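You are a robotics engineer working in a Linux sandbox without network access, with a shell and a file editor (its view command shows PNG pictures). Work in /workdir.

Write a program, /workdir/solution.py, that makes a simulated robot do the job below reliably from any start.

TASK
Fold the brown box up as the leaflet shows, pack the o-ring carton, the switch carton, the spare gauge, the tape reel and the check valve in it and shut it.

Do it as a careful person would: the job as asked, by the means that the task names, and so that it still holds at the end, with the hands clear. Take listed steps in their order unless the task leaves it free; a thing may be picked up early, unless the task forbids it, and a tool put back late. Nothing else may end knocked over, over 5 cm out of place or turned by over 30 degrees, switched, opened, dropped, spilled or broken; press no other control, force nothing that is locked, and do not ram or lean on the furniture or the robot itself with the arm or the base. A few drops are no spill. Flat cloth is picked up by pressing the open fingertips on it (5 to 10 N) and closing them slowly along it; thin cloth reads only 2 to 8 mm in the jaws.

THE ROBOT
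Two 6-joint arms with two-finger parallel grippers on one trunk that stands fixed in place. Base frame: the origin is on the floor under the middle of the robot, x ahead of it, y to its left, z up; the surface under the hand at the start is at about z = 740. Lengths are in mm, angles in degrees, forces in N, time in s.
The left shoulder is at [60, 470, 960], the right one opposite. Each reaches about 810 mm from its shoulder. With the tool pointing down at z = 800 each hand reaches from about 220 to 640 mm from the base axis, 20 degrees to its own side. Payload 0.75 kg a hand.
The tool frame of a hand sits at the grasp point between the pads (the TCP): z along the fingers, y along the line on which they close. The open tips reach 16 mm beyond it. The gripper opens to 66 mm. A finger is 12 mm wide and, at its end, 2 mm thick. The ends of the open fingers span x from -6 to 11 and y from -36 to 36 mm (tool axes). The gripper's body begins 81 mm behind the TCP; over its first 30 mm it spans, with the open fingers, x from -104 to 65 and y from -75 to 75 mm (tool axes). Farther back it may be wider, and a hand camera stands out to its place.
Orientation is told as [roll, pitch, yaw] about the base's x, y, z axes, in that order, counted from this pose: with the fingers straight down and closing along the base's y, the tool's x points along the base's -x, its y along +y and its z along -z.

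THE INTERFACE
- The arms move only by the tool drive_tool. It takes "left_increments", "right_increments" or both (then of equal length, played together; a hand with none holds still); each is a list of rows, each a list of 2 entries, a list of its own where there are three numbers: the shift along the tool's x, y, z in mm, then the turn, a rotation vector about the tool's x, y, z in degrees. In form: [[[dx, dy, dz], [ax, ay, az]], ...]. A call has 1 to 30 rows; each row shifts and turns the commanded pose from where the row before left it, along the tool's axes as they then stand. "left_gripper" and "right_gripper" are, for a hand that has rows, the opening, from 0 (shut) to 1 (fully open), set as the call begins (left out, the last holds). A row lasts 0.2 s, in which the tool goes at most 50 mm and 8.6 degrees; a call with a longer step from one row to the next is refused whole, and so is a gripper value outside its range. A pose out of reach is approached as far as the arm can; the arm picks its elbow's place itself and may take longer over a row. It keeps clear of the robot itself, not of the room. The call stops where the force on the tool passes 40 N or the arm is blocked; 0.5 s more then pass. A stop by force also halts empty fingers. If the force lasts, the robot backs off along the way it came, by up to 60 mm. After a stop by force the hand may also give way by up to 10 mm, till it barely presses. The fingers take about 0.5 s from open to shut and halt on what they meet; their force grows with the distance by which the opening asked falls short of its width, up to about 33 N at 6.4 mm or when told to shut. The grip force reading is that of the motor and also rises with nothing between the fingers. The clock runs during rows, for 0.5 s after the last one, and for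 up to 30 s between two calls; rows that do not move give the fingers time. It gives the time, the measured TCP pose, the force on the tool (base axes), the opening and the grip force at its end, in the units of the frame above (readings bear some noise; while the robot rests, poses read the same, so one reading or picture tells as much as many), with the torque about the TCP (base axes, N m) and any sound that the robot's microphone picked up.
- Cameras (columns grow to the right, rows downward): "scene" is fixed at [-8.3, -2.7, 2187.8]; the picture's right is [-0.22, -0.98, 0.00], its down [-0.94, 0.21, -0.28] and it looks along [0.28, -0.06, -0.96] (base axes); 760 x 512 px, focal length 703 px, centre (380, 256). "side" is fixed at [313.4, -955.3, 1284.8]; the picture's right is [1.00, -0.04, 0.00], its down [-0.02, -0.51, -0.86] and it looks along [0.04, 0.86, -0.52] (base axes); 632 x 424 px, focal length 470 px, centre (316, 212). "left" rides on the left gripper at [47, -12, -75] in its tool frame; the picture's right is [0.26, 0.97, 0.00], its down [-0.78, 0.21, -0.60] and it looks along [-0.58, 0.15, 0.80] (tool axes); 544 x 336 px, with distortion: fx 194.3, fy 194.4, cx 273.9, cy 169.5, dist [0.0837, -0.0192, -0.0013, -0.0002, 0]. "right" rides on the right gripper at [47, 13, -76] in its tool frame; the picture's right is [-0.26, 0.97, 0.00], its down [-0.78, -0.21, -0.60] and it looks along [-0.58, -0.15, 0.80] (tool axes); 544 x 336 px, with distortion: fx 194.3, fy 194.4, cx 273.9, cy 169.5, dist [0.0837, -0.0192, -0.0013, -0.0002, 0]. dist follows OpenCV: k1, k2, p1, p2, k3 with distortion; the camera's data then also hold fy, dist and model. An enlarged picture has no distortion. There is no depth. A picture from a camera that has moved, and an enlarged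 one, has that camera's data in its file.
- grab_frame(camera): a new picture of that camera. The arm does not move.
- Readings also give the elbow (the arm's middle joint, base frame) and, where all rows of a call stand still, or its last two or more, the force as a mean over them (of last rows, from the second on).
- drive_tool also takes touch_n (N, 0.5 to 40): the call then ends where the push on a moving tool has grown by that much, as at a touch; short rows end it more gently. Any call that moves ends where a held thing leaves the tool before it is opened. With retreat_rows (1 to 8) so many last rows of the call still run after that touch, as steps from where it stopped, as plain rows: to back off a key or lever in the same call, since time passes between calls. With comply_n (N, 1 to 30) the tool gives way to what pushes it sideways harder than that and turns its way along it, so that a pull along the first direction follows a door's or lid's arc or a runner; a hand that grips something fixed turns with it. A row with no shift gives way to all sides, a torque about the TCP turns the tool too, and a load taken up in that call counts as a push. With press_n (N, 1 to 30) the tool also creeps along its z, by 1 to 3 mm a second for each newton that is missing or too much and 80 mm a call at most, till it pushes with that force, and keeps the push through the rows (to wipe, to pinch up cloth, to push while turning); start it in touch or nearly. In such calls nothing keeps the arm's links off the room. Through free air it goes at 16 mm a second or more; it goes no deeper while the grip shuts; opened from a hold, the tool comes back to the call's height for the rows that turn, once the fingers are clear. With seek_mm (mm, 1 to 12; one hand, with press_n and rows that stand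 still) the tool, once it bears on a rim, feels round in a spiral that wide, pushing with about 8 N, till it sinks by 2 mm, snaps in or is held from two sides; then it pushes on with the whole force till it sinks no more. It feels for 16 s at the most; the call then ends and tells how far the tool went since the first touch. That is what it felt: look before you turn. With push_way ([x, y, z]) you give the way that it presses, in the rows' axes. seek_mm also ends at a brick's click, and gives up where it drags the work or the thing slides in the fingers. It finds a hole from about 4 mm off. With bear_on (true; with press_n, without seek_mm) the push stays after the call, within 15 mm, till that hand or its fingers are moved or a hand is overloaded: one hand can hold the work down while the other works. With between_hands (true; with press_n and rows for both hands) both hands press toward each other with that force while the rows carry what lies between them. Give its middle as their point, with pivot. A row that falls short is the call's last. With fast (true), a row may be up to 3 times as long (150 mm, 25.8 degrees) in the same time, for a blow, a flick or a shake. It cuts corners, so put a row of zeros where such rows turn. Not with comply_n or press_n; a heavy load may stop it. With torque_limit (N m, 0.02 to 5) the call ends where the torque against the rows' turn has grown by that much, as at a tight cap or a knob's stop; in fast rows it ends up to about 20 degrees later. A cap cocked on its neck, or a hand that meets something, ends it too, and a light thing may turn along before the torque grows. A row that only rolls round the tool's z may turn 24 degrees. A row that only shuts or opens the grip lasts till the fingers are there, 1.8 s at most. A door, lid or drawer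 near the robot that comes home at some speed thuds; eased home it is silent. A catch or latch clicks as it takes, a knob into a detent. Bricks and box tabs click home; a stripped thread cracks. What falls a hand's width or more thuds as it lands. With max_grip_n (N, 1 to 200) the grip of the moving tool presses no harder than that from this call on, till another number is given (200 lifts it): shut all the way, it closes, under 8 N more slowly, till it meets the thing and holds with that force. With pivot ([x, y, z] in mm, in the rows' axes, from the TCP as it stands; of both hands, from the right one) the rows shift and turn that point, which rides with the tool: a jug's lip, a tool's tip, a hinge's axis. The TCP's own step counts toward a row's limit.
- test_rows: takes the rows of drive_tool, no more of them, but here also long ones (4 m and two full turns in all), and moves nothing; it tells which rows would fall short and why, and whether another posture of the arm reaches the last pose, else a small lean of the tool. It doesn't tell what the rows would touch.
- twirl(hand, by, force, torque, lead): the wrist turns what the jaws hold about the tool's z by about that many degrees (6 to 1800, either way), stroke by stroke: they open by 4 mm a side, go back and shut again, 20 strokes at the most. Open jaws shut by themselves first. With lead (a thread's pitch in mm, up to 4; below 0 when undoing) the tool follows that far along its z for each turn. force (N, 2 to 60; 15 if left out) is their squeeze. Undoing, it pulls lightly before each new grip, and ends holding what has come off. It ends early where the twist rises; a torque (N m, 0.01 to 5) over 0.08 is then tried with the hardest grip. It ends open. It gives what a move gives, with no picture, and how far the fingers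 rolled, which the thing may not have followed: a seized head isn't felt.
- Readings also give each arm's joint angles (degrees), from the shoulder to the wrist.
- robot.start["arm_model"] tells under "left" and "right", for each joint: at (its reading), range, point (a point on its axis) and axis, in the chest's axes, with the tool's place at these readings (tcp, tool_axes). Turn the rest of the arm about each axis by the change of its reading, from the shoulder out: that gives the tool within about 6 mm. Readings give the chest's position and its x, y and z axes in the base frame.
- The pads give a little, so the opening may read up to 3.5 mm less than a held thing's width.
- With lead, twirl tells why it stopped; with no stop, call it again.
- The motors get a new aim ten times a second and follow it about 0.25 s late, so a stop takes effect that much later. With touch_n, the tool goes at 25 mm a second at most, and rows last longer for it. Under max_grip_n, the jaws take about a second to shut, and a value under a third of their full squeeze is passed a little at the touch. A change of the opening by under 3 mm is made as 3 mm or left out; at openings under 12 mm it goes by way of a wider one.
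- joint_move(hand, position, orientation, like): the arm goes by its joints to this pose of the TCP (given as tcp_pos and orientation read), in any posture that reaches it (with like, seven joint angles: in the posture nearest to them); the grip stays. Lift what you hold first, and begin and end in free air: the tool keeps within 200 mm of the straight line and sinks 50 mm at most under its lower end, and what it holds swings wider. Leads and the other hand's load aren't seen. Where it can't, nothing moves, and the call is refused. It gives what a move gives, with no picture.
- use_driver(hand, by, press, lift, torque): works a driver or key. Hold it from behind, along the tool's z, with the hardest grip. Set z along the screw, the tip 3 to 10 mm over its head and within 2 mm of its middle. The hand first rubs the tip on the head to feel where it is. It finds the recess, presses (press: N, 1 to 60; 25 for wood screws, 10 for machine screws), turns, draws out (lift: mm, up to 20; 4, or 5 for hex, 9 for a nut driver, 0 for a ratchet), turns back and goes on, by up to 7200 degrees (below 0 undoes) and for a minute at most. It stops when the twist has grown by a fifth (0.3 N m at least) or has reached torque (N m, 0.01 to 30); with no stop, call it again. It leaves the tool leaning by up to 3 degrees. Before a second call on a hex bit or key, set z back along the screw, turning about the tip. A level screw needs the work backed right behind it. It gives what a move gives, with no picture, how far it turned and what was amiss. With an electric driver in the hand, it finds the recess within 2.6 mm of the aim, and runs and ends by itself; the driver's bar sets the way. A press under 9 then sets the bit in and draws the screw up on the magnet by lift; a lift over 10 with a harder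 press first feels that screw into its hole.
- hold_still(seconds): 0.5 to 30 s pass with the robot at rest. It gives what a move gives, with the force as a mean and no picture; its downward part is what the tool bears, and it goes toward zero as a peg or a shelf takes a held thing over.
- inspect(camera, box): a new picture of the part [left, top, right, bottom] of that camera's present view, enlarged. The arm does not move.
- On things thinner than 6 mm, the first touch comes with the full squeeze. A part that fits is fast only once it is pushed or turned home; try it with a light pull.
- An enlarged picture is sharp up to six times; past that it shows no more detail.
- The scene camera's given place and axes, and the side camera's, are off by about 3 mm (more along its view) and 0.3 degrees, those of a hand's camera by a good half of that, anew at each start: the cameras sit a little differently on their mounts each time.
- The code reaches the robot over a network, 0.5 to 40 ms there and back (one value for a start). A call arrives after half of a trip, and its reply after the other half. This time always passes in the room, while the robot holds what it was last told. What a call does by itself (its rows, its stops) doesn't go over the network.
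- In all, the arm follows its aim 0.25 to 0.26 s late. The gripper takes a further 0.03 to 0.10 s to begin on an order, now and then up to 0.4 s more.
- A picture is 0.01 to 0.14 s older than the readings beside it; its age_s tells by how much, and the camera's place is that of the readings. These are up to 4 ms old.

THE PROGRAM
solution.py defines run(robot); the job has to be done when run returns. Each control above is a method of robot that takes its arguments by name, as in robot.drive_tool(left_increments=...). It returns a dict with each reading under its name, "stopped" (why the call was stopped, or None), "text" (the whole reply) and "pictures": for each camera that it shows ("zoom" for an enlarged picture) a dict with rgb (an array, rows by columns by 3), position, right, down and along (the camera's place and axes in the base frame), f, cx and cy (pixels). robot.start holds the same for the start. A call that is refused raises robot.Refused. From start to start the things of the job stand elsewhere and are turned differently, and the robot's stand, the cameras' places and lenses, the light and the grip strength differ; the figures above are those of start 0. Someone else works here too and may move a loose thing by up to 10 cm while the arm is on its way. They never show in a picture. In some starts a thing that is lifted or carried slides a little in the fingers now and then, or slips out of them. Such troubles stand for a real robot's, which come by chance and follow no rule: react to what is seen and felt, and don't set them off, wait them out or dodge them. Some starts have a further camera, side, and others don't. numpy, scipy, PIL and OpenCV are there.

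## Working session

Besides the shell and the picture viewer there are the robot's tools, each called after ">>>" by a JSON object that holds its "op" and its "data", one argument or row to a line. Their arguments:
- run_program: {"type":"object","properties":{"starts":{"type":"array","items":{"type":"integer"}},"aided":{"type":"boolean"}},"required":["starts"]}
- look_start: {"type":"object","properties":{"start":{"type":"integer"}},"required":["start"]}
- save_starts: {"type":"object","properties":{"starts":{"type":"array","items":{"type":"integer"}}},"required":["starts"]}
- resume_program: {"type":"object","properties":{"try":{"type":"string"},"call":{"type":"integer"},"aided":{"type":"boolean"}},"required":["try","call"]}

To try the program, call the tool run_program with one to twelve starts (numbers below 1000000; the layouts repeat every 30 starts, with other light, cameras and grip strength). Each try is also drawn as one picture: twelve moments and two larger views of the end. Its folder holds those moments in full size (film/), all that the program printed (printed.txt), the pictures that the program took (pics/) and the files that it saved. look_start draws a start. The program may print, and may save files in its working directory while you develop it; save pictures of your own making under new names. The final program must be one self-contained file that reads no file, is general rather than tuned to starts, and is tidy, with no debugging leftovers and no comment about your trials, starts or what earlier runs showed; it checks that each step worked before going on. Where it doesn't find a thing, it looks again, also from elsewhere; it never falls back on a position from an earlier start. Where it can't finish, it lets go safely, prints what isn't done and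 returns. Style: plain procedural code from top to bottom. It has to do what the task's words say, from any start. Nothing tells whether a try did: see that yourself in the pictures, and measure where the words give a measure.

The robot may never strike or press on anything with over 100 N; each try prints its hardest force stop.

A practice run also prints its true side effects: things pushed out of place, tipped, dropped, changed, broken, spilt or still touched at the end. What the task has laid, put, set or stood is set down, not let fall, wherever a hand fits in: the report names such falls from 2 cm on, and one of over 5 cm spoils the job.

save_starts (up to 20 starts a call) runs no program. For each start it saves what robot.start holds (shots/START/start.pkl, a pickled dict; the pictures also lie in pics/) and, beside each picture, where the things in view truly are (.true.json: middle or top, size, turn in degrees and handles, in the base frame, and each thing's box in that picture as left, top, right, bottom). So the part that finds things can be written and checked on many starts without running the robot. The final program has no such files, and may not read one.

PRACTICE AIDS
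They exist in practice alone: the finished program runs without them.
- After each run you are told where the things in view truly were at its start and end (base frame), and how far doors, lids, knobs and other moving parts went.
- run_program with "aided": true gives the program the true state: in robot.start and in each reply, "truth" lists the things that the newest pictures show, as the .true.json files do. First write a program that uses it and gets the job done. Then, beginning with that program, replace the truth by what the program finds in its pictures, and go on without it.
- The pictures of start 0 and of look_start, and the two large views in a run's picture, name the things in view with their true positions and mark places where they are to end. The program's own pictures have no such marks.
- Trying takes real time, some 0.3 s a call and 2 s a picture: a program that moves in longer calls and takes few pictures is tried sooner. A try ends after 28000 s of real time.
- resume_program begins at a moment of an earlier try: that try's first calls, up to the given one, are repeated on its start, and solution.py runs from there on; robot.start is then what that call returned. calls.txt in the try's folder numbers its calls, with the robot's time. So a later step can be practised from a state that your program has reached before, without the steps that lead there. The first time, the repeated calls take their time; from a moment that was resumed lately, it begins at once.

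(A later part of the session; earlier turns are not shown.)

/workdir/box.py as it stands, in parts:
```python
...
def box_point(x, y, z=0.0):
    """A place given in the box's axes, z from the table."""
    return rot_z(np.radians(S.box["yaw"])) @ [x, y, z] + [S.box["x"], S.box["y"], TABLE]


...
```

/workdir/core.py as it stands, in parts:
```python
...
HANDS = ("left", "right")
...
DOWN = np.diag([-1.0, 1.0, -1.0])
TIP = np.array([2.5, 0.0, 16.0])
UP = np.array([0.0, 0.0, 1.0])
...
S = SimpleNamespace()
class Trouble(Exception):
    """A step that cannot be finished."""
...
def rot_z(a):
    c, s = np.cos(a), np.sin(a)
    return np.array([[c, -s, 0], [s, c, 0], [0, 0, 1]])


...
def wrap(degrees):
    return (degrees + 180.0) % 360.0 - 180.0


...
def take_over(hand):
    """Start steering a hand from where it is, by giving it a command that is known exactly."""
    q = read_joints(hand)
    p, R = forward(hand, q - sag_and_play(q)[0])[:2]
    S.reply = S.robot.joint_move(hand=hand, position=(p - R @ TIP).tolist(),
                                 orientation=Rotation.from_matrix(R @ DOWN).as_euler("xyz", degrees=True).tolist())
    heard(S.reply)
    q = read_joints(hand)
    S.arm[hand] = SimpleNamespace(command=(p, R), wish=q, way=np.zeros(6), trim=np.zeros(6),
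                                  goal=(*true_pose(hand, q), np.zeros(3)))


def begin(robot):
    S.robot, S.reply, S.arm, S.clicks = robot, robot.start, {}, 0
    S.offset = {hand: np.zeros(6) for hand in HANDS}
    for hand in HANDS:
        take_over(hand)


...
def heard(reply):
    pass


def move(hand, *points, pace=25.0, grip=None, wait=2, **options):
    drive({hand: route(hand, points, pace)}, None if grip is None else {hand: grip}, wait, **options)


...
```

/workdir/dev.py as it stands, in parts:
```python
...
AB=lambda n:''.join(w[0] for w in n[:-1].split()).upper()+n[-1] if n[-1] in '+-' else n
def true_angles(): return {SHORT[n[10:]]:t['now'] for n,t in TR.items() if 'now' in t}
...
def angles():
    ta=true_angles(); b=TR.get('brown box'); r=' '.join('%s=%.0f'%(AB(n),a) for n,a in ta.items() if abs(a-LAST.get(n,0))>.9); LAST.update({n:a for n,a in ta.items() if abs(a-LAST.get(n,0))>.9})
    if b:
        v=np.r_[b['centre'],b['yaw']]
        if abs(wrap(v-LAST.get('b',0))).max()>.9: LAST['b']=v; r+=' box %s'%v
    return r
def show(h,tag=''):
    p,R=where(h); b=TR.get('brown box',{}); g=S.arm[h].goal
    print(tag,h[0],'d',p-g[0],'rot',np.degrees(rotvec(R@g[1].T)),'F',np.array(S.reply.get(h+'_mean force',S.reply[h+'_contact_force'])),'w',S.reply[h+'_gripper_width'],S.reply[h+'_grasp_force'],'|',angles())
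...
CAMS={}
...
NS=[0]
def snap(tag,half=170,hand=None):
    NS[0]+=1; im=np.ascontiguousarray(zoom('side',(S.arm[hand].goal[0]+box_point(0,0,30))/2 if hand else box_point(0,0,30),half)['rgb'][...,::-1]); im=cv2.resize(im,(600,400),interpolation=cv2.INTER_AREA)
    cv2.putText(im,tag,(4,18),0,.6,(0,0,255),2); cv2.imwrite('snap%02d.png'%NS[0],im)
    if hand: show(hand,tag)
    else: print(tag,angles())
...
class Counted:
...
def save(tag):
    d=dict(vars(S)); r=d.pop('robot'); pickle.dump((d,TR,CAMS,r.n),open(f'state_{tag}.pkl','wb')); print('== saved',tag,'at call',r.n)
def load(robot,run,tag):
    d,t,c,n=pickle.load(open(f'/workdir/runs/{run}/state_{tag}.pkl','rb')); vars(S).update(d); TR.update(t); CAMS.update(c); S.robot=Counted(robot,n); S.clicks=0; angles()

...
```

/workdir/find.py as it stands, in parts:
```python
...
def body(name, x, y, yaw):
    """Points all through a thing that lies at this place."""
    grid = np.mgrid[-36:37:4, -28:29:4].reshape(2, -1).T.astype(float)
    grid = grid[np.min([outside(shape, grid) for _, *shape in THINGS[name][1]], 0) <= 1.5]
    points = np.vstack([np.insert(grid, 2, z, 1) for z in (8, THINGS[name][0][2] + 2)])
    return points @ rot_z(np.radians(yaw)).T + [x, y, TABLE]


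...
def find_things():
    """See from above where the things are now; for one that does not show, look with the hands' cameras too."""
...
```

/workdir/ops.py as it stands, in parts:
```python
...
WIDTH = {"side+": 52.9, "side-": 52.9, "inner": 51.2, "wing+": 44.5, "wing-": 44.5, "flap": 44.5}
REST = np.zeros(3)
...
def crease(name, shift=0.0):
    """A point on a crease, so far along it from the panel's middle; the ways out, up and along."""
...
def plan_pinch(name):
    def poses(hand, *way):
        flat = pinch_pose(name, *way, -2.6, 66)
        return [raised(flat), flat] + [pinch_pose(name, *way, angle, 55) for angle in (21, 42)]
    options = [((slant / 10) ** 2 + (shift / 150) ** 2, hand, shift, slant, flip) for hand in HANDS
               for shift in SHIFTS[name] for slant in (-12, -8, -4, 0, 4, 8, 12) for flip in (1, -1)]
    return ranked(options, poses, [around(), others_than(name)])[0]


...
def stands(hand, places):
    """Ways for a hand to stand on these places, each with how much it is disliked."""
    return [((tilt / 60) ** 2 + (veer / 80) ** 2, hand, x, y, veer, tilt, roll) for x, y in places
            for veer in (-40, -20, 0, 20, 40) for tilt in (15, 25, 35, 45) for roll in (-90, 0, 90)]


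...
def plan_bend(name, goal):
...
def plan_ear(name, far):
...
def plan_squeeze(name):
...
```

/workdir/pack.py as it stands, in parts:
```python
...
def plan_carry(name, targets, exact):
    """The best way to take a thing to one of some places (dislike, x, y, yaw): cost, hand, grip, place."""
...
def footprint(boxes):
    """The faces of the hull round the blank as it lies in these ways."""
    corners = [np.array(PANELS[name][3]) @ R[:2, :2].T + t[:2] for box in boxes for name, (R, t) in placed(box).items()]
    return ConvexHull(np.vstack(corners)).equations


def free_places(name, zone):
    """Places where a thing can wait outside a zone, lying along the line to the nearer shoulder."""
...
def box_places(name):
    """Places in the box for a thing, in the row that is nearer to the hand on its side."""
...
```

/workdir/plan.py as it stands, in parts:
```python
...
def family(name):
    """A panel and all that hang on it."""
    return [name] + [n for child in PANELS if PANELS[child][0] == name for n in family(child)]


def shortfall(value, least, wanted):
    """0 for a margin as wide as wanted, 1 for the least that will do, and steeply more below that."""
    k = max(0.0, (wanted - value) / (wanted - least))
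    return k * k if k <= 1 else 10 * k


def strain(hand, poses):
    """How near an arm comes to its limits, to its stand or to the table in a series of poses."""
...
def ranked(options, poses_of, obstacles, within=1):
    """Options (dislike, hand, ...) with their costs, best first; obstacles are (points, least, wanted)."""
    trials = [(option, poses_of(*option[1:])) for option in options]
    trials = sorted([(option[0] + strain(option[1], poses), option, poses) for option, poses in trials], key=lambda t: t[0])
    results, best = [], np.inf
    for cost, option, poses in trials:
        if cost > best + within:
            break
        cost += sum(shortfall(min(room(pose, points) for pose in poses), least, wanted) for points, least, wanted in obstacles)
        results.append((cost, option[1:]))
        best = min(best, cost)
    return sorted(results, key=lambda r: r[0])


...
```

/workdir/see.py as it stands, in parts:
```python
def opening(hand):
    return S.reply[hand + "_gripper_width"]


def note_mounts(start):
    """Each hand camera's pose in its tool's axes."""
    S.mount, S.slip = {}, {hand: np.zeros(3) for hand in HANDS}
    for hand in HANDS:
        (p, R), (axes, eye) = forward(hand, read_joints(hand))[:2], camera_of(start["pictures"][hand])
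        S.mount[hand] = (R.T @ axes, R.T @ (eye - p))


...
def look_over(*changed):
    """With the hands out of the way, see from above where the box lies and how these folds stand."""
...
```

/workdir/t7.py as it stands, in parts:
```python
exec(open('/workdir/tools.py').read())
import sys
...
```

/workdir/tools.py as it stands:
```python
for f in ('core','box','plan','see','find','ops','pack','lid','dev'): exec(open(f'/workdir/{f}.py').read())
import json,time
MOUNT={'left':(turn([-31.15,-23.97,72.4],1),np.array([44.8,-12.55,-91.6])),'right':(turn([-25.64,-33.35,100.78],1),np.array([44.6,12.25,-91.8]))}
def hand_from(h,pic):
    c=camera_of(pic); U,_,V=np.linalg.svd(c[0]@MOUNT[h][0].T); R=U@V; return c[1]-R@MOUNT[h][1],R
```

```bash
cd /workdir && cat > main.py <<'E'


def facing():
    """1 where the lid lies to the robot's right, -1 where it lies to its left."""
    return -np.sign(np.cos(np.radians(S.box["yaw"])))


def pair(name):
    """The far and the near one of two like panels."""
    return (name + "-", name + "+")[::int(facing())]


def station(name=None):
    """Where the box is best worked on: in the middle, or off to one side for its long creases."""
    x, y = max(372, S.table.front + 76), 10
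    if name and name[:-1] in ("side", "wing"):
        x, y = 405, 110
        if name == pair(name[:-1])[1] and S.box[name] < 15:
            x, y = max(408, S.table.front + 125 + WIDTH[name]), 90
    return x, y * facing(), 90 + 90 * facing()


def work_zone():
    """The part of the table that the box is going to cover."""
    names = [None, *pair("side"), *pair("wing")]
    return footprint([S.box] + [{**S.box, **dict(zip(POSE, station(name)))} for name in names])


def clear_table():
    """Put aside the things that lie where the box is to be worked on."""
    for _ in range(12):
        find_things()
        zone = work_zone()
        close = [name for name, place in S.things.items() if (zone[:, :2] @ place[:2] + zone[:, 2]).max() < 62]
        if not close:
            return
        plans = {name: plan_carry(name, free_places(name, zone), False) for name in close}
        name = min(close, key=lambda name: plans[name][0])
        attempt(carry, name, plans[name], 40)
    raise Trouble("things lie in the way")


def bring(goal, plan):
    """Drag the box to a station, unless a plan for the next step is good enough where it lies."""
    for tries in range(4):
        off = abs(wrap(np.array([S.box[name] for name in POSE]) - goal))
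        if (off < (30, 50, 7)).all() and plan()[0] < (3, 4, 6, 10)[tries] + 3 * (off < (7, 12, 2)).all():
            return
        clear_table()
        attempt(drag, *goal)
        look_over()


def retreat():
    """Let go of whatever is held, and draw both hands off the work."""
    for hand in HANDS:
        for _ in range(3):
            p, R, _ = S.arm[hand].goal
            try:
                if p[2] < 900:
                    move(hand, (p, R, REST), grip=min(66, opening(hand) + 8) if opening(hand) > 1 else 0, max_grip_n=200)
                    move(hand, p - 25 * R[:, 2], p - 25 * R[:, 2] + 50 * UP, pace=10)
                break
            except Trouble as trouble:
                print("While drawing back:", trouble)


def attempt(action, *arguments):
    """Do one action; where it is stopped, draw back so that it can be tried in another way."""
    try:
        action(*arguments)
        S.setbacks = 0
    except Trouble as trouble:
        print(f"{action.__name__} was stopped: {trouble}")
        S.setbacks += 1
        retreat()


def raise_panel(name, far, least):
    """Start a panel and bend it, again and again, till it rests at this angle or more."""
    for _ in range(10):
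        if S.box[name] >= least:
            return
        if S.box[name] < (6 if name == "inner" else 15):
            bring(station(name), lambda: plan_pinch(name))
            attempt(pinch, name)
        else:
            bring(station(name), lambda: plan_bend(name, {name: far}))
            attempt(bend, name, {name: far})
        look_over(name, *(family(name)[1:] if "side" in name and S.box[name] > 60 else []))
    raise Trouble(f"the {name} panel does not stay up")


def turn_ear(name):
    """Turn an ear in till it rests square."""
    for _ in range(7):
        if S.box[name] >= 86:
            return
        if S.box[name] < 55:
            bring(station(), lambda: plan_ear(name, 150))
            attempt(fold_ear, name, 150)
        else:
            bring(station(), lambda: plan_squeeze(name))
            attempt(squeeze_ear, name)
        look_over(name, PANELS[name][0])
    raise Trouble(f"the {name} does not stay in")


def raise_sides():
    far, near = pair("side")
    for name, least in ((near, 15), (far, 83), (near, 83)):
        raise_panel(name, 166, least)


def turn_ears():
    for names in zip(pair("front ear"), pair("back ear")):
        for name in names:
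            turn_ear(name)


def lock_front():
    """Roll the front wall over the ears till its tabs are heard to go home."""
    for _ in range(4):
        raise_panel("inner", 0, 6)
        bring(station(), plan_roll)
        S.clicks = 0
        attempt(roll_front)
        look_over("front")
        if S.clicks >= 2:
            return
    raise Trouble("the tabs of the front wall are not home")


def raise_lid_edges():
    far, near = pair("wing")
    for name, reach, least in ((near, 170, 15), (far, 170, 87), (near, 170, 87), ("flap", 115, 52)):
        raise_panel(name, reach, least)


def packed(name):
    """Whether a thing was last seen inside the box's walls."""
    if name not in S.things:
        return False
    local = (body(name, *S.things[name]) - box_point(0, 0)) @ rot_z(np.radians(S.box["yaw"]))
    return abs(local[:, 0]).max() < 101 and -79 < local[:, 1].min() and local[:, 1].max() < 87


def pack():
    """Put the things in the box one by one, till all are seen to lie in it."""
    bring(station(), plan_lid)
    for _ in range(16):
        find_things()
        loose = [name for name in THINGS if name in S.things and not packed(name)]
        if all(packed(name) for name in THINGS):
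            return
        if loose:
            plan = plan_carry(loose[0], box_places(loose[0]), True)
            if plan[0] > 5:
                aside = plan_carry(loose[0], free_places(loose[0], work_zone()), False)
                plan = min(plan, aside, key=lambda plan: plan[0])
            attempt(carry, loose[0], plan, 72)
        look_over()
    raise Trouble("not in the box: " + ", ".join(name for name in THINGS if not packed(name)))


def shut():
    """Lift the lid, bring it over and see that it stays shut."""
    S.things = {}
    for _ in range(6):
        attempt(lift_lid if S.box["back"] + S.box["lid"] < 10 else shut_lid)
        look_over("back", "lid", "flap")
        if S.box["back"] > 80 and S.box["back"] + S.box["lid"] > 172:
            return
    raise Trouble("the lid does not stay shut")


STEPS = [("finding the blank", calibrate), ("raising the sides", raise_sides), ("turning the ears in", turn_ears),
         ("locking the front wall", lock_front), ("creasing the lid's wings and flap", raise_lid_edges),
         ("packing", pack), ("shutting the lid", shut)]
E
python3 - <<'E'
s=open('/workdir/core.py').read()
s=s.replace('''    S.reply = S.robot.joint_move(hand=hand, position=(p - R @ TIP).tolist(),
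                                 orientation=Rotation.from_matrix(R @ DOWN).as_euler("xyz", degrees=True).tolist())
    heard(S.reply)
''','''    try:
        S.reply = S.robot.joint_move(hand=hand, position=(p - R @ TIP).tolist(),
                                     orientation=Rotation.from_matrix(R @ DOWN).as_euler("xyz", degrees=True).tolist())
        heard(S.reply)
    except S.robot.Refused as refusal:
        print(f"The {hand} hand goes on from its reading: {refusal}")
''')
s=s.replace("S.robot, S.reply, S.arm, S.clicks = robot, robot.start, {}, 0","S.robot, S.reply, S.arm, S.clicks, S.setbacks, S.chance = robot, robot.start, {}, 0, 0, np.random.default_rng(1)")
open('/workdir/core.py','w').write(s)
s=open('/workdir/plan.py').read()
s=s.replace('''    trials = sorted([(option[0] + strain(option[1], poses), option, poses) for option, poses in trials], key=lambda t: t[0])
''','''    trials = sorted([(option[0] + strain(option[1], poses) + 0.5 * S.setbacks * S.chance.random(), option, poses)
                     for option, poses in trials], key=lambda trial: trial[0])
''')
open('/workdir/plan.py','w').write(s)
s=open('/workdir/ops.py').read()
s=s.replace('''    options = [((slant / 10) ** 2 + (shift / 150) ** 2, hand, shift, slant, flip) for hand in HANDS
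''','''    point, out = crease(name)[:2]
    overhang = shortfall(point[0] + out[0] * (WIDTH[name] + 7) - S.table.front, 3, 10)
    options = [((slant / 10) ** 2 + (shift / 150) ** 2 + overhang, hand, shift, slant, flip) for hand in HANDS
''')
s=s.replace('''hand, x, y, veer, tilt, roll) for x, y in places
            for veer''','''hand, x, y, veer, tilt, roll) for x, y in places
            if box_point(x, y)[0] > S.table.front + 12 for veer''')
open('/workdir/ops.py','w').write(s)
s=open('/workdir/dev.py').read()
s=s.replace("S.clicks=0; angles()","S.clicks=0; S.setbacks=0; S.chance=np.random.default_rng(1); angles()")
s=s.replace("def snap(tag,half=170,hand=None):\n","SNAPS=False\ndef snap(tag,half=170,hand=None):\n    if not SNAPS or 'side' not in S.robot.start['pictures'] and 'side' not in CAMS: return show(hand,tag) if hand else None\n")
s+='''
def play(robot,first=0,last=99,run=None,tag=None):
    import traceback
    if run: load(robot,run,tag or 's%d'%(first-1))
    else: S.reply=robot.start; note_mounts(robot.start); heard(robot.start); begin(Counted(robot))
    t0=time.time()
    for k,(what,step) in list(enumerate(STEPS))[first:last+1]:
        try: step()
        except Exception as e:
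            traceback.print_exc(limit=-3); print('FAILED',what,e); save('f%d'%k); return
        print('#### done',what,'t=%.0f real %.0f'%(S.reply['time_s'],time.time()-t0),' '.join('%s=%.0f'%(AB(n),a) for n,a in true_angles().items() if abs(a)>1)); save('s%d'%k)
'''
open('/workdir/dev.py','w').write(s)
s=open('/workdir/tools.py').read()
s=s.replace("'lid','dev'","'lid','main','dev'")+"S.setbacks=0; S.chance=np.random.default_rng(1)\n"
open('/workdir/tools.py','w').write(s)
E
cat > solution.py <<'E'
for f in ('core','box','plan','see','find','ops','pack','lid','main','dev'): exec(open(f'/workdir/{f}.py').read())
def run(robot):
    play(robot,0,3)
E
python3 -c "exec(open('tools.py').read())"
```

```text
(no output)
```

```bash
cd /workdir && python3 - <<'E'
s=open('main.py').read()
s=s.replace('''def raise_sides():
    far, near''','''def raise_sides():
    clear_table()
    far, near''')
open('main.py','w').write(s)
E
```

```text
(no output)
```

>>> {"op": "run_program", "data": {
  "starts": [0,4,15],
  "aided": true
}}

```text
start 0: the program ran to its end; ended at 580 s after 287 calls; force stops 0; side effects: none; picture: runs/059_start0/film.png
truly, at the start (base frame, mm): brown box middle [333.0, 23.0, 741.0], turned -176.0 degrees; o-ring carton middle [360.0, 293.0, 750.0], turned -36.0 degrees; brown box inside top [334.0, 21.0, 743.0], turned -176.0 degrees; switch carton middle [650.0, -234.0, 750.0], turned 8.0 degrees; spare gauge middle [391.0, -499.0, 751.0], turned -63.0 degrees; tape reel middle [291.0, 381.0, 748.0], turned -154.0 degrees; check valve middle [244.0, -366.0, 750.0], turned -82.0 degrees; brown box lid middle [349.0, -198.0, 741.0], turned to 0.0 degrees (shut 90.0, open 0.0); brown box back wall middle [342.0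, -90.0, 741.0], turned to -0.0 degrees (shut 90.0, open 0.0); brown box right lid wing middle [232.0, -210.0, 741.0], turned to 0.0 degrees (shut 90.0, open 0.0); brown box right back ear middle [214.0, -98.0, 741.0], turned to 0.0 degrees (shut 90.0, open 0.0); brown box right side middle [206.0, 14.0, 741.0], turned to 0.0 degrees (shut 90.0, open 0.0); brown box front wall middle [325.0, 136.0, 741.0], turned to -0.0 degrees (shut 90.0, open 0.0); brown box right front ear middle [198.0, 126.0, 741.0], turned to -0.0 degrees (shut 90.0, open 0.0); brown box wall top middle [323.0, 166.0, 741.0], turned to -0.0 degrees (shut 90.0, open 0.0); brown box lid flap middle [357.0, -301.0, 741.0], turned to 0.0 degrees (shut 90.0, open 0.0)
truly, at the end (base frame, mm): brown box middle [394.0, 106.0, 742.0], turned -174.0 degrees; o-ring carton middle [419.0, 418.0, 750.0], turned -8.0 degrees; brown box inside top [394.0, 105.0, 743.0], turned -174.0 degrees; switch carton middle [650.0, -234.0, 750.0], turned 8.0 degrees; spare gauge middle [391.0, -499.0, 751.0], turned -63.0 degrees; tape reel middle [291.0, 381.0, 748.0], turned -154.0 degrees; check valve middle [509.0, -441.0, 750.0], turned -175.0 degrees; brown box inner wall middle [377.0, 278.0, 742.0], turned to -0.0 degrees (shut 90.0, open 0.0); brown box wall top middle [380.0, 249.0, 742.0], turned to -0.0 degrees (shut 90.0, open 0.0)
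truly, parts that move: brown box lid turns from 90 (shut) to 0 (open) degrees: 0 at the start, 0 to 0 on the way, 0 at the end; brown box back wall turns from 90 (shut) to 0 (open) degrees: -0 at the start, -0 to 0.1 on the way, -0 at the end; brown box right lid wing turns from 90 (shut) to 0 (open) degrees: 0 at the start, 0 to 0.3 on the way, 0.2 at the end; brown box right back ear turns from 90 (shut) to 0 (open) degrees: 0 at the start, 0 to 0 on the way, 0 at the end; brown box right side turns from 90 (shut) to 0 (open) degrees: 0 at the start, 0 to 42 on the way, 16.8 at the end; brown box front wall turns from 90 (shut) to 0 (open) degrees: -0 at the start, -0 to 0.2 on the way, 0.1 at the end; brown box right front ear turns from 90 (shut) to 0 (open) degrees: -0 at the start, -0 to -0 on the way, -0 at the end; brown box wall top turns from 90 (shut) to 0 (open) degrees: -0 at the start, -0 to -0 on the way, -0 at the end
55.2 8.2 |  box [ 397.  109.  742. -180.]
rolled l d [-3.4  3.1 -6.2] rot [-2.2  1.8  2.5] F [ 4.1 -1.6  2.5] w 29.4 0.1 |  box [ 393.  108.  741. -178.]
look26 s 441 [] err [11.8  0.2 -0.2] 
look27 ss 617 [] err [11.6  0.1 -0.2] 
pinch side- 0.68 left [-70, 0, 1]
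look28 l 169 [ 0.   0.  -0.  -0.  -0.1  0. ] err [11.5  0.4 -0.1] 
shut 0.0 0.1 l d [-0.3  0.6  0.6] rot [-0.1 -0.3 -0. ] F [ 4.  -1.9 11.2] w 59.4 9.6 |  box [ 391.  106.  741. -177.]
rolled l d [-6.6  2.6 -6.6] rot [-1.9  2.   2.3] F [ 2.7 -1.8  3. ] w 31.5 0.1 |  box [ 392.  105.  741. -176.]
look29 s 441 [] err [11.6 -0.5  0.7] 
look30 ss 612 [] err [11.5 -0.6  0.8] 
pinch side- 0.61 left [-70, 0, 1]
look31 l 171 [-0.  0. -0.  0.  0.  0.] err [11.2 -0.6  0.8] 
shut 0.0 0.2 l d [ 0.5 -0.1  0.5] rot [ 0.1 -0.5  0.4] F [ 2.6 -1.5 10.9] w 59.4 9.0 |  box [ 391.  105.  741. -176.]
rolled l d [-6.3  2.  -7.1] rot [-2.2  2.1  2.6] F [ 2.5 -0.8  4.9] w 30.6 0.0 |  box [ 392.  104.  741. -174.]
look32 s 439 [] err [11.4  0.3  0.5] 
look33 ss 611 [] err [11.3  0.1  0.5] 
pinch side- 0.5 left [-35, 0, 1]
look34 l 162 [-0.  0. -0. -0. -0. -0.] err [10.9  0.3  0.6] 
shut 0.0 -0.0 l d [1.  2.1 0.2] rot [ 0.3 -0.   0.4] F [ 2.  -0.4 13.4] w 58.5 9.7 |  box [ 391.  104.  741. -174.]
rolled l d [-5.7  2.1 -7.1] rot [-2.4  2.2  3.1] F [ 2.6 -1.3  3.1] w 29.1 0.0 |  box [ 390.  102.  741. -173.]
look35 s 435 [] err [11.2 -0.2  0.6] 
look36 ss 602 [] err [11.1 -0.4  0.7] 
things ta [301 380   0][10 -2] o- [430 420  -8][11  2] sp [ 411 -495  196][13  1] sw [ 662 -232    8][12  2] ch [ 520 -440  184][11  1]
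drag {'x': 405, 'y': np.float64(110.0), 'yaw': np.float64(180.0)} {'left': ('left', 0, -30, 0, 15, -90), 'right': ('right', 0, 190, 0, 15, -90)}
look37 s 440 [] err [11.4  0.1 -0.2] 
look38 s 447 [] err [11.4  0.1 -0.2] 
pinch side- 0.66 left [-70, 0, 1]
look39 l 169 [ 0.  -0.  -0.  -0.   0.1 -0.1] err [11.2  0.2 -0.1] 
shut 0.0 0.1 l d [0.8 1.5 0.5] rot [ 0.3 -0.3  0. ] F [ 3.5 -1.4 11.9] w 58.2 10.1 | S-=1 box [ 395.  109.  742. -176.]
rolled l d [-4.7  3.3 -6.2] rot [-2.2  1.8  2.8] F [ 2.5 -0.2  3.2] w 29.7 0.1 |  box [ 396.  107.  741. -175.]
look40 s 434 [] err [11.6  0.4  0.1] 
look41 ss 551 [] err [11.7  0.3  0.1] 
Traceback (most recent call last):
  File "<string>", line 92, in play
  File "<string>", line 113, in raise_sides
  File "<string>", line 91, in raise_panel
<run_path>.Trouble: the side- panel does not stay up
FAILED raising the sides the side- panel does not stay up
== saved f1 at call 287

start 4: the program ran to its end; ended at 1305 s after 582 calls; force stops 3, the hardest at 44 N; side effects: none; picture: runs/059_start4/film.png
truly, at the start (base frame, mm): brown box middle [456.0, -91.0, 741.0], turned 13.0 degrees; o-ring carton middle [393.0, 314.0, 750.0], turned 174.0 degrees; brown box inside top [455.0, -90.0, 743.0], turned 13.0 degrees; switch carton middle [631.0, -283.0, 750.0], turned -103.0 degrees; spare gauge middle [431.0, -486.0, 751.0], turned -89.0 degrees; tape reel middle [401.0, 428.0, 748.0], turned -18.0 degrees; check valve middle [556.0, -348.0, 750.0], turned 71.0 degrees; brown box wall top middle [487.0, -231.0, 741.0], turned to -0.0 degrees (shut 90.0, open 0.0); brown box inner wall middle [493.0, -260.0, 741.0], turned to -0.0 degrees (shut 90.0, open 0.0); brown box front wall middle [480.0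, -202.0, 741.0], turned to -0.0 degrees (shut 90.0, open 0.0); brown box left front ear middle [355.0, -229.0, 741.0], turned to -0.0 degrees (shut 90.0, open 0.0); brown box left lid wing middle [292.0, 102.0, 741.0], turned to 0.0 degrees (shut 90.0, open 0.0); brown box lid middle [407.0, 125.0, 741.0], turned to 0.0 degrees (shut 90.0, open 0.0); brown box left back ear middle [306.0, -10.0, 741.0], turned to 0.0 degrees (shut 90.0, open 0.0); brown box back wall middle [431.0, 19.0, 741.0], turned to -0.0 degrees (shut 90.0, open 0.0); brown box left side middle [330.0, -119.0, 741.0], turned to 0.0 degrees (shut 90.0, open 0.0)
truly, at the end (base frame, mm): brown box middle [382.0, 13.0, 742.0], turned 0.0 degrees; o-ring carton middle [514.0, 422.0, 750.0], turned 175.0 degrees; brown box inside top [382.0, 14.0, 743.0], turned 0.0 degrees; switch carton middle [519.0, -559.0, 750.0], turned -11.0 degrees; spare gauge middle [431.0, -486.0, 751.0], turned -89.0 degrees; tape reel middle [401.0, 428.0, 748.0], turned -18.0 degrees; check valve middle [520.0, -417.0, 750.0], turned 7.0 degrees; brown box lid flap middle [384.0, 338.0, 742.0], turned to 0.0 degrees (shut 90.0, open 0.0); brown box left lid wing middle [266.0, 238.0, 742.0], turned to 0.1 degrees (shut 90.0, open 0.0); brown box lid middle [384.0, 234.0, 741.0], turned to 0.0 degrees (shut 90.0, open 0.0)
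truly, parts that move: brown box wall top turns from 90 (shut) to 0 (open) degrees: -0 at the start, -0 to 78.4 on the way, 47.4 at the end; brown box inner wall turns from 90 (shut) to 0 (open) degrees: -0 at the start, -0 to 120.6 on the way, 65.7 at the end; brown box front wall turns from 90 (shut) to 0 (open) degrees: -0 at the start, -0.2 to 92.5 on the way, 52.3 at the end; brown box left front ear turns from 90 (shut) to 0 (open) degrees: -0 at the start, -78.8 to 150.1 on the way, 88.4 at the end; brown box left lid wing turns from 90 (shut) to 0 (open) degrees: 0 at the start, 0 to 0.2 on the way, 0.1 at the end; brown box lid turns from 90 (shut) to 0 (open) degrees: 0 at the start, -0.1 to 0 on the way, 0 at the end; brown box left back ear turns from 90 (shut) to 0 (open) degrees: 0 at the start, -76.1 to 172 on the way, 94.3 at the end; brown box back wall turns from 90 (shut) to 0 (open) degrees: -0 at the start, -0 to 0.3 on the way, -0 at the end
r=55 FE-=122 box [378. -10. 741.  -2.]
6 r d [ 1.3 23.6 34.9] rot [ 3.8 -2.8  0.7] F [-7.  -1.  27.7] w 30.2 0.0 | FE-=121
  !! stopped in row 5 (right hand): the force on the tool passed its limit at 42 N (the readings are from after the stop); the commanded pose is now the measured one
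roll_front was stopped: stopped in row 5 (right hand): the force on the tool passed its limit at 42 N (the readings are from after the stop); the commanded pose is now the measured one
look65 s 232 [] err [ 4.2 -2.8 -0. ] FE+=90(-39) front=48(52)
look66 ss 273 [] err [ 3.9 -2.8 -0.1] FE+=90(-39)
roll 1.3 right [0, -6, -1] ('left', 0, 60, -20, 45, 0)
look67 r 48 [ 0.  -0.1 -0.1 -0.1 -0.2 -0.2] err [ 4.  -2.9 -0.1] FE+=90(-39)
open r d [-0.8  3.9  0.8] rot [ 0.2 -0.1  0.2] F [-1.8 -2.1  1.1] w 60.1 0.1 | rim=32 inner=66 front=52 FE-=88 box [379.  -9. 741.  -2.]
3 r d [-1.5  9.  16.3] rot [ 1.8 -0.2  0.5] F [-6.7 -5.7 18.4] w 58.2 0.0 | rim=40 front=80 box [379.  -8. 741.  -2.]
  !! stopped in row 3 (right hand): the force on the tool passed its limit at 44 N (the readings are from after the stop); the commanded pose is now the measured one
roll_front was stopped: stopped in row 3 (right hand): the force on the tool passed its limit at 44 N (the readings are from after the stop); the commanded pose is now the measured one
look68 s 241 [] err [ 3.5 -2.8  0.2] FE+=90(-40) front=45(52)
look69 ss 264 [] err [ 3.3 -2.8  0.1] FE+=90(-40)
roll 1.28 right [20, 0, -1] ('left', 0, 60, -40, 45, 0)
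look70 r 33 [ 0.  -0.1 -0.  -0.1 -0.  -0. ] err [ 3.3 -2.9  0.2] FE+=90(-40)
open r d [-1.4  3.2  1.3] rot [ 0.4 -0.1 -0. ] F [-1.7 -1.   1.9] w 60.1 0.0 | rim=34 front=52 box [382.  12. 741.  -1.]
3 r d [-2.2 10.3 16.1] rot [ 1.8 -0.3  0.2] F [-6.6 -5.1 16.6] w 58.2 0.1 | rim=46 front=80
  !! stopped in row 4 (right hand): the force on the tool passed its limit at 40 N (the readings are from after the stop); the commanded pose is now the measured one
roll_front was stopped: stopped in row 4 (right hand): the force on the tool passed its limit at 40 N (the readings are from after the stop); the commanded pose is now the measured one
look71 s 238 [] err [ 4.6 -2.8 -0.5] FE+=90(-40)
look72 ss 256 [] err [ 4.4 -2.8 -0.5] FE+=90(-40)
Traceback (most recent call last):
  File "<string>", line 92, in play
  File "<string>", line 132, in lock_front
<run_path>.Trouble: the tabs of the front wall are not home
FAILED locking the front wall the tabs of the front wall are not home
== saved f3 at call 582

start 15: the program ran to its end; ended at 1224 s after 528 calls; force stops 0; side effects: none; picture: runs/059_start15/film.png
truly, at the start (base frame, mm): brown box middle [436.0, 50.0, 741.0], turned -164.0 degrees; o-ring carton middle [418.0, 339.0, 750.0], turned -26.0 degrees; brown box inside top [437.0, 48.0, 743.0], turned -164.0 degrees; switch carton middle [499.0, -368.0, 750.0], turned -102.0 degrees; spare gauge middle [678.0, -350.0, 751.0], turned 139.0 degrees; tape reel middle [594.0, 458.0, 748.0], turned 134.0 degrees; check valve middle [396.0, -369.0, 750.0], turned -95.0 degrees; brown box right front ear middle [282.0, 122.0, 741.0], turned to -0.0 degrees (shut 90.0, open 0.0); brown box front wall middle [405.0, 159.0, 741.0], turned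 to -0.0 degrees (shut 90.0, open 0.0); brown box right side middle [313.0, 14.0, 741.0], turned to 0.0 degrees (shut 90.0, open 0.0); brown box wall top middle [396.0, 187.0, 741.0], turned to -0.0 degrees (shut 90.0, open 0.0); brown box inner wall middle [388.0, 216.0, 741.0], turned to -0.0 degrees (shut 90.0, open 0.0); brown box right back ear middle [345.0, -94.0, 741.0], turned to 0.0 degrees (shut 90.0, open 0.0); brown box right lid wing middle [387.0, -199.0, 741.0], turned to 0.0 degrees (shut 90.0, open 0.0); brown box left front ear middle [528.0, 194.0, 741.0], turned to -0.0 degrees (shut 90.0, open 0.0); brown box back wall middle [468.0, -59.0, 741.0], turned to -0.0 degrees (shut 90.0, open 0.0)
truly, at the end (base frame, mm): brown box middle [368.0, 6.0, 741.0], turned -179.0 degrees; o-ring carton middle [432.0, 419.0, 750.0], turned -8.0 degrees; brown box inside top [368.0, 4.0, 743.0], turned -179.0 degrees; switch carton middle [483.0, -444.0, 750.0], turned 3.0 degrees; spare gauge middle [678.0, -350.0, 751.0], turned 139.0 degrees; tape reel middle [594.0, 458.0, 748.0], turned 134.0 degrees; check valve middle [394.0, -503.0, 750.0], turned 174.0 degrees; brown box lid flap middle [373.0, -319.0, 742.0], turned to 0.2 degrees (shut 90.0, open 0.0)
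truly, parts that move: brown box right front ear turns from 90 (shut) to 0 (open) degrees: -0 at the start, -78.9 to 155.7 on the way, 87.5 at the end; brown box front wall turns from 90 (shut) to 0 (open) degrees: -0 at the start, -0 to 0.3 on the way, 0.1 at the end; brown box right side turns from 90 (shut) to 0 (open) degrees: 0 at the start, 0 to 161.6 on the way, 76.9 at the end; brown box wall top turns from 90 (shut) to 0 (open) degrees: -0 at the start, -0 to -0 on the way, -0 at the end; brown box inner wall turns from 90 (shut) to 0 (open) degrees: -0 at the start, -0 to -0 on the way, -0 at the end; brown box right back ear turns from 90 (shut) to 0 (open) degrees: 0 at the start, -78.8 to 0.1 on the way, -41.8 at the end; brown box right lid wing turns from 90 (shut) to 0 (open) degrees: 0 at the start, 0 to 0.3 on the way, 0.2 at the end; brown box left front ear turns from 90 (shut) to 0 (open) degrees: -0 at the start, -75.8 to 172 on the way, 94 at the end
 [ 366.    4.  741. -179.]
far l d [ 2.7 -0.8  1.1] rot [-0.3 -0.1  0.4] F [ 2.1 -3.1 -1.1] w 5.4 0.0 | FE+=156 S+=76
look58 s 274 [] err [3.6 2.2 0.5] S+=92(78) FE+=79(86) BE+=0(-42)
look59 ss 354 [] err [3.6 1.8 0.5] S+=2(78) FE+=0(86) BE+=0(-42)
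ear front ear+ 1.62 ('left', 0, 12, -1) ('right', 0, 55, 40, 45, 0)
look60 l 9 [ 0.  0.  0.  0.  0. -0.] err [3.7 1.8 0.5] S+=2(78) FE+=0(86) BE+=0(-42)
  !! left hand out of reach, approached as far as the arm can: row 5 (row 5: the arm would meet the robot's body; short by 5.0 mm and 0.0 degrees)
fold_ear was stopped: a pose is out of reach
look61 s 267 [] err [3.8 2.  0.5] S+=2(78) FE+=0(85) BE+=0(-42)
look62 ss 325 [] err [3.9 1.8 0.5] S+=0(78) FE+=26(85) BE+=0(-42)
ear front ear+ 1.69 ('left', 0, 12, -1) ('right', 0, 55, 40, 45, 0)
look63 l 23 [-0.  -0.  -0.  -0.  -0.   0.1] err [3.8 1.7 0.5] S+=0(78) FE+=26(85) BE+=0(-42)
forked l d [0.9 0.  0.4] rot [-0.1  0.2 -0.1] F [-2.2  2.6  0.6] w 5.0 0.1 | FE+=85 S+=78 box [ 367.    5.  741. -179.]
far l d [ 1.7 -0.   0.3] rot [-0.1  0.1  0.1] F [ 2.4 -3.3 -1.1] w 4.9 0.1 | FE+=151 S+=68
look64 s 274 [] err [3.6 2.  0.5] S+=92(78) FE+=79(86) BE+=0(-42)
look65 ss 352 [] err [3.7 1.7 0.5] S+=0(78) FE+=-2(86) BE+=0(-42)
ear front ear+ 1.65 ('left', 0, 12, -1) ('right', 0, 55, 40, 45, 0)
look66 l 7 [0.  0.  0.  0.1 0.1 0. ] err [3.8 1.7 0.5] S+=0(78) FE+=-2(86) BE+=0(-42)
  !! left hand out of reach, approached as far as the arm can: row 5 (row 5: the arm would meet the robot's body; short by 7.0 mm and 0.0 degrees)
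fold_ear was stopped: a pose is out of reach
look67 s 273 [] err [2.9 2.3 0.5] S+=0(78) FE+=-2(86) BE+=0(-42)
look68 ss 325 [] err [3.  1.9 0.5] S+=0(78) FE+=26(86) BE+=0(-42)
ear front ear+ 1.78 ('left', 0, 12, -1) ('right', 0, 55, 40, 45, 0)
look69 l 23 [-0.  -0.  -0.  -0.1 -0.   0. ] err [2.9 1.9 0.5] S+=0(78) FE+=26(86) BE+=0(-42)
forked l d [-0.1  0.5 -1.1] rot [ 0.2  0.1 -0.2] F [-2.   2.8  0.7] w 6.0 0.0 | FE+=86 S+=78 box [ 368.    6.  741. -179.]
far l d [ 1.7 -0.5  1.5] rot [-0.1  0.1  0.1] F [ 2.1 -3.3 -1.6] w 5.9 0.1 | FE+=152 S+=69
look70 s 285 [] err [3.3 1.8 0.5] S+=92(77) FE+=79(88) BE+=0(-42)
look71 ss 361 [] err [3.3 1.4 0.5] S+=0(77) FE+=0(88) BE+=0(-42)
Traceback (most recent call last):
  File "<string>", line 92, in play
  File "<string>", line 119, in turn_ears
  File "<string>", line 106, in turn_ear
<run_path>.Trouble: the front ear+ does not stay in
FAILED turning the ears in the front ear+ does not stay in
== saved f2 at call 528
```

```bash
cd /workdir && grep -H "####" runs/059_*/printed.txt | cut -c1-200; ls -la --time-style=full-iso runs/059_*/printed.txt runs/059_*/look01.jpg runs/059_*/film.png; nproc; head -40 runs/059_start0/printed.txt | cut -c1-170
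```

```text
runs/059_start0/printed.txt:#### done finding the blank t=74 real 98 
runs/059_start15/printed.txt:#### done finding the blank t=76 real 96 
runs/059_start15/printed.txt:#### done raising the sides t=613 real 942 FE+=-42 S+=93 BE+=-42 FE-=-38 S-=91 BE-=-38
runs/059_start4/printed.txt:#### done finding the blank t=73 real 95 
runs/059_start4/printed.txt:#### done raising the sides t=608 real 968 FE-=-42 BE-=-41 S-=93 BE+=-39 S+=91 FE+=-39
runs/059_start4/printed.txt:#### done turning the ears in t=1026 real 1688 FE-=78 BE-=95 S-=88 BE+=95 S+=89 FE+=-39
-rw-r--r-- 1 agent agent 1305896 1970-01-01 00:00:00.000000000 +0000 runs/059_start0/film.png
-rw-r--r-- 1 agent agent   84912 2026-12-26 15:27:34.587585894 +0000 runs/059_start0/look01.jpg
-rw-r--r-- 1 agent agent    7077 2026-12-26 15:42:39.509234686 +0000 runs/059_start0/printed.txt
-rw-r--r-- 1 agent agent 1338701 1970-01-01 00:00:00.000000000 +0000 runs/059_start15/film.png
-rw-r--r-- 1 agent agent   74694 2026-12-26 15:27:33.763094713 +0000 runs/059_start15/look01.jpg
-rw-r--r-- 1 agent agent   13957 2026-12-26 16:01:23.251537576 +0000 runs/059_start15/printed.txt
-rw-r--r-- 1 agent agent 1014293 1970-01-01 00:00:00.000000000 +0000 runs/059_start4/film.png
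-rw-r--r-- 1 agent agent   66226 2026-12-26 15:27:33.018784187 +0000 runs/059_start4/look01.jpg
-rw-r--r-- 1 agent agent   16412 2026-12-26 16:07:59.412676523 +0000 runs/059_start4/printed.txt
2
look01 s 322 [] err [-3.9 -3.2 -0.2] 
look02 llllllrrrrrr   err [12.1 -0.1  0.4] 
#### done finding the blank t=74 real 98 
== saved s0 at call 37
things ta [301 380   0][10 -2] o- [369 292 324][ 9 -1] sp [ 411 -495  196][13  1] sw [ 662 -232    8][12  2] ch [ 256 -366  278][12  0]
carry o-ring carton 0.3 left (0, 0, 0, 0) [430.  420.   -7.7]
  seen 0.9 [1. 1.] 0
gripped l d [ 1.3 -1.3  0.9] rot [-0.3 -0.6 -0.5] F [ 2.2 -1.4 -0.8] w 38.7 15.5 |  box [ 333.   23.  741. -176.]
over l d [-0.2 -0.1  2. ] rot [-0.1 -0.4 -0.5] F [-3.3  0.7  0.6] w 38.7 15.7 | 
down l d [ 1.1 -1.5  0.4] rot [ 0.1 -0.3 -0.1] F [-0.5  1.   7.5] w 38.7 15.7 | 
things ta [301 380   0][10 -2] o- [430 420  -8][11  2] sp [ 411 -495  196][13  1] sw [ 662 -232    8][12  2] ch [ 256 -366  278][12  0]
carry check valve 1.23 right (180, -10, 0, 0) [ 520.  -440.   183.7]
  seen 0.79 [ 0.2 -2. ] -2
gripped r d [-0.  -0.1  0.5] rot [-0.  -0.3 -0.3] F [ 1.9 -0.3  4.2] w 23.4 15.4 | 
over r d [-1.5 -0.2  1.6] rot [ 0.1  0.  -0.5] F [-3.7  0.1  0.3] w 23.4 15.6 | 
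down r d [-0.4  0.2  0.3] rot [ 0.  -0.1  0.2] F [-0.2  0.   5.1] w 23.4 15.3 | 
things ta [301 380   0][10 -2] o- [430 420  -8][11  2] sp [ 411 -495  196][13  1] sw [ 662 -232    8][12  2] ch [ 520 -440  184][11  1]
things ta [301 380   0][10 -2] o- [430 420  -8][11  2] sp [ 411 -495  196][13  1] sw [ 662 -232    8][12  2] ch [ 520 -440  184][11  1]
drag {'x': 408, 'y': np.float64(90.0), 'yaw': np.float64(180.0)} {'left': ('left', 0, -30, 0, 15, -90), 'right': ('right', 0, 190, -20, 15, 0)}
look03 s 452 [] err [11.5 -0.3  0.7] 
look04 s 444 [] err [11.5 -0.3  0.7] 
pinch side+ 0.0 left [0, 0, -1]
look05 l 200 [-0.   0.1 -0.1  0.2  0.1 -0.1] err [10.3  0.6  0.6] 
shut 0.0 -0.0 l d [-2.1  0.3  0.1] rot [-0.   0.   0.2] F [-4.4  5.4 20.9] w 57.6 9.7 |  box [ 393.   83.  741. -179.]
rolled l d [-4.8 -0.5 -0.5] rot [ 1.1 -2.7 -3.3] F [-10.    4.2  20.4] w 50.1 7.2 | S+=42 box [396.  80. 741. 179.]
look06 s 438 [] err [11.   0.4  0.5] 
look07 ss 616 [] err [10.9  0.2  0.5] 
pinch side- 1.73 left [-70, -4, 1]
look08 l 167 [ 0.  -0.  -0.  -0.1 -0.   0.1] err [10.9  0.4  0.5] 
shut 0.0 0.1 l d [1.9 3.3 0.8] rot [ 0.8 -0.7 -0.1] F [ 2.5 -1.2 12. ] w 56.1 9.4 | S+=17 box [404.  80. 742. 179.]
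rolled l d [-2.7  4.9 -5.9] rot [-1.5  2.   2.7] F [ 0.8 -0.1  6.5] w 29.7 0.1 |  box [ 404.   78.  742. -179.]
look09 s 434 [] err [11.  -0.5  0.2] 
look10 ss 614 [] err [10.9 -0.7  0.3] 
pinch side- 1.34 left [-70, -4, 1]
look11 l 169 [ 0.  -0.  -0.  -0.   0.   0.1] err [11.  -0.4  0.3] 
shut 0.0 0.3 l d [ 1.6 -0.4  0.6] rot [ 0.9 -0.6 -0.3] F [ 3.5 -2.5 10.4] w 56.7 9.8 |  box [ 401.   77.  742. -179.]
rolled l d [-0.6  1.6 -6.6] rot [-1.7  1.8  2.8] F [ 1.4 -0.8  1.7] w 29.4 0.1 |  box [ 403.   77.  741. -179.]
look12 s 434 [] err [11.1  0.2 -0.2] 
look13 ss 607 [] err [11.   0.  -0.1] 
pinch side- 1.31 left [-70, -4, 1]
```

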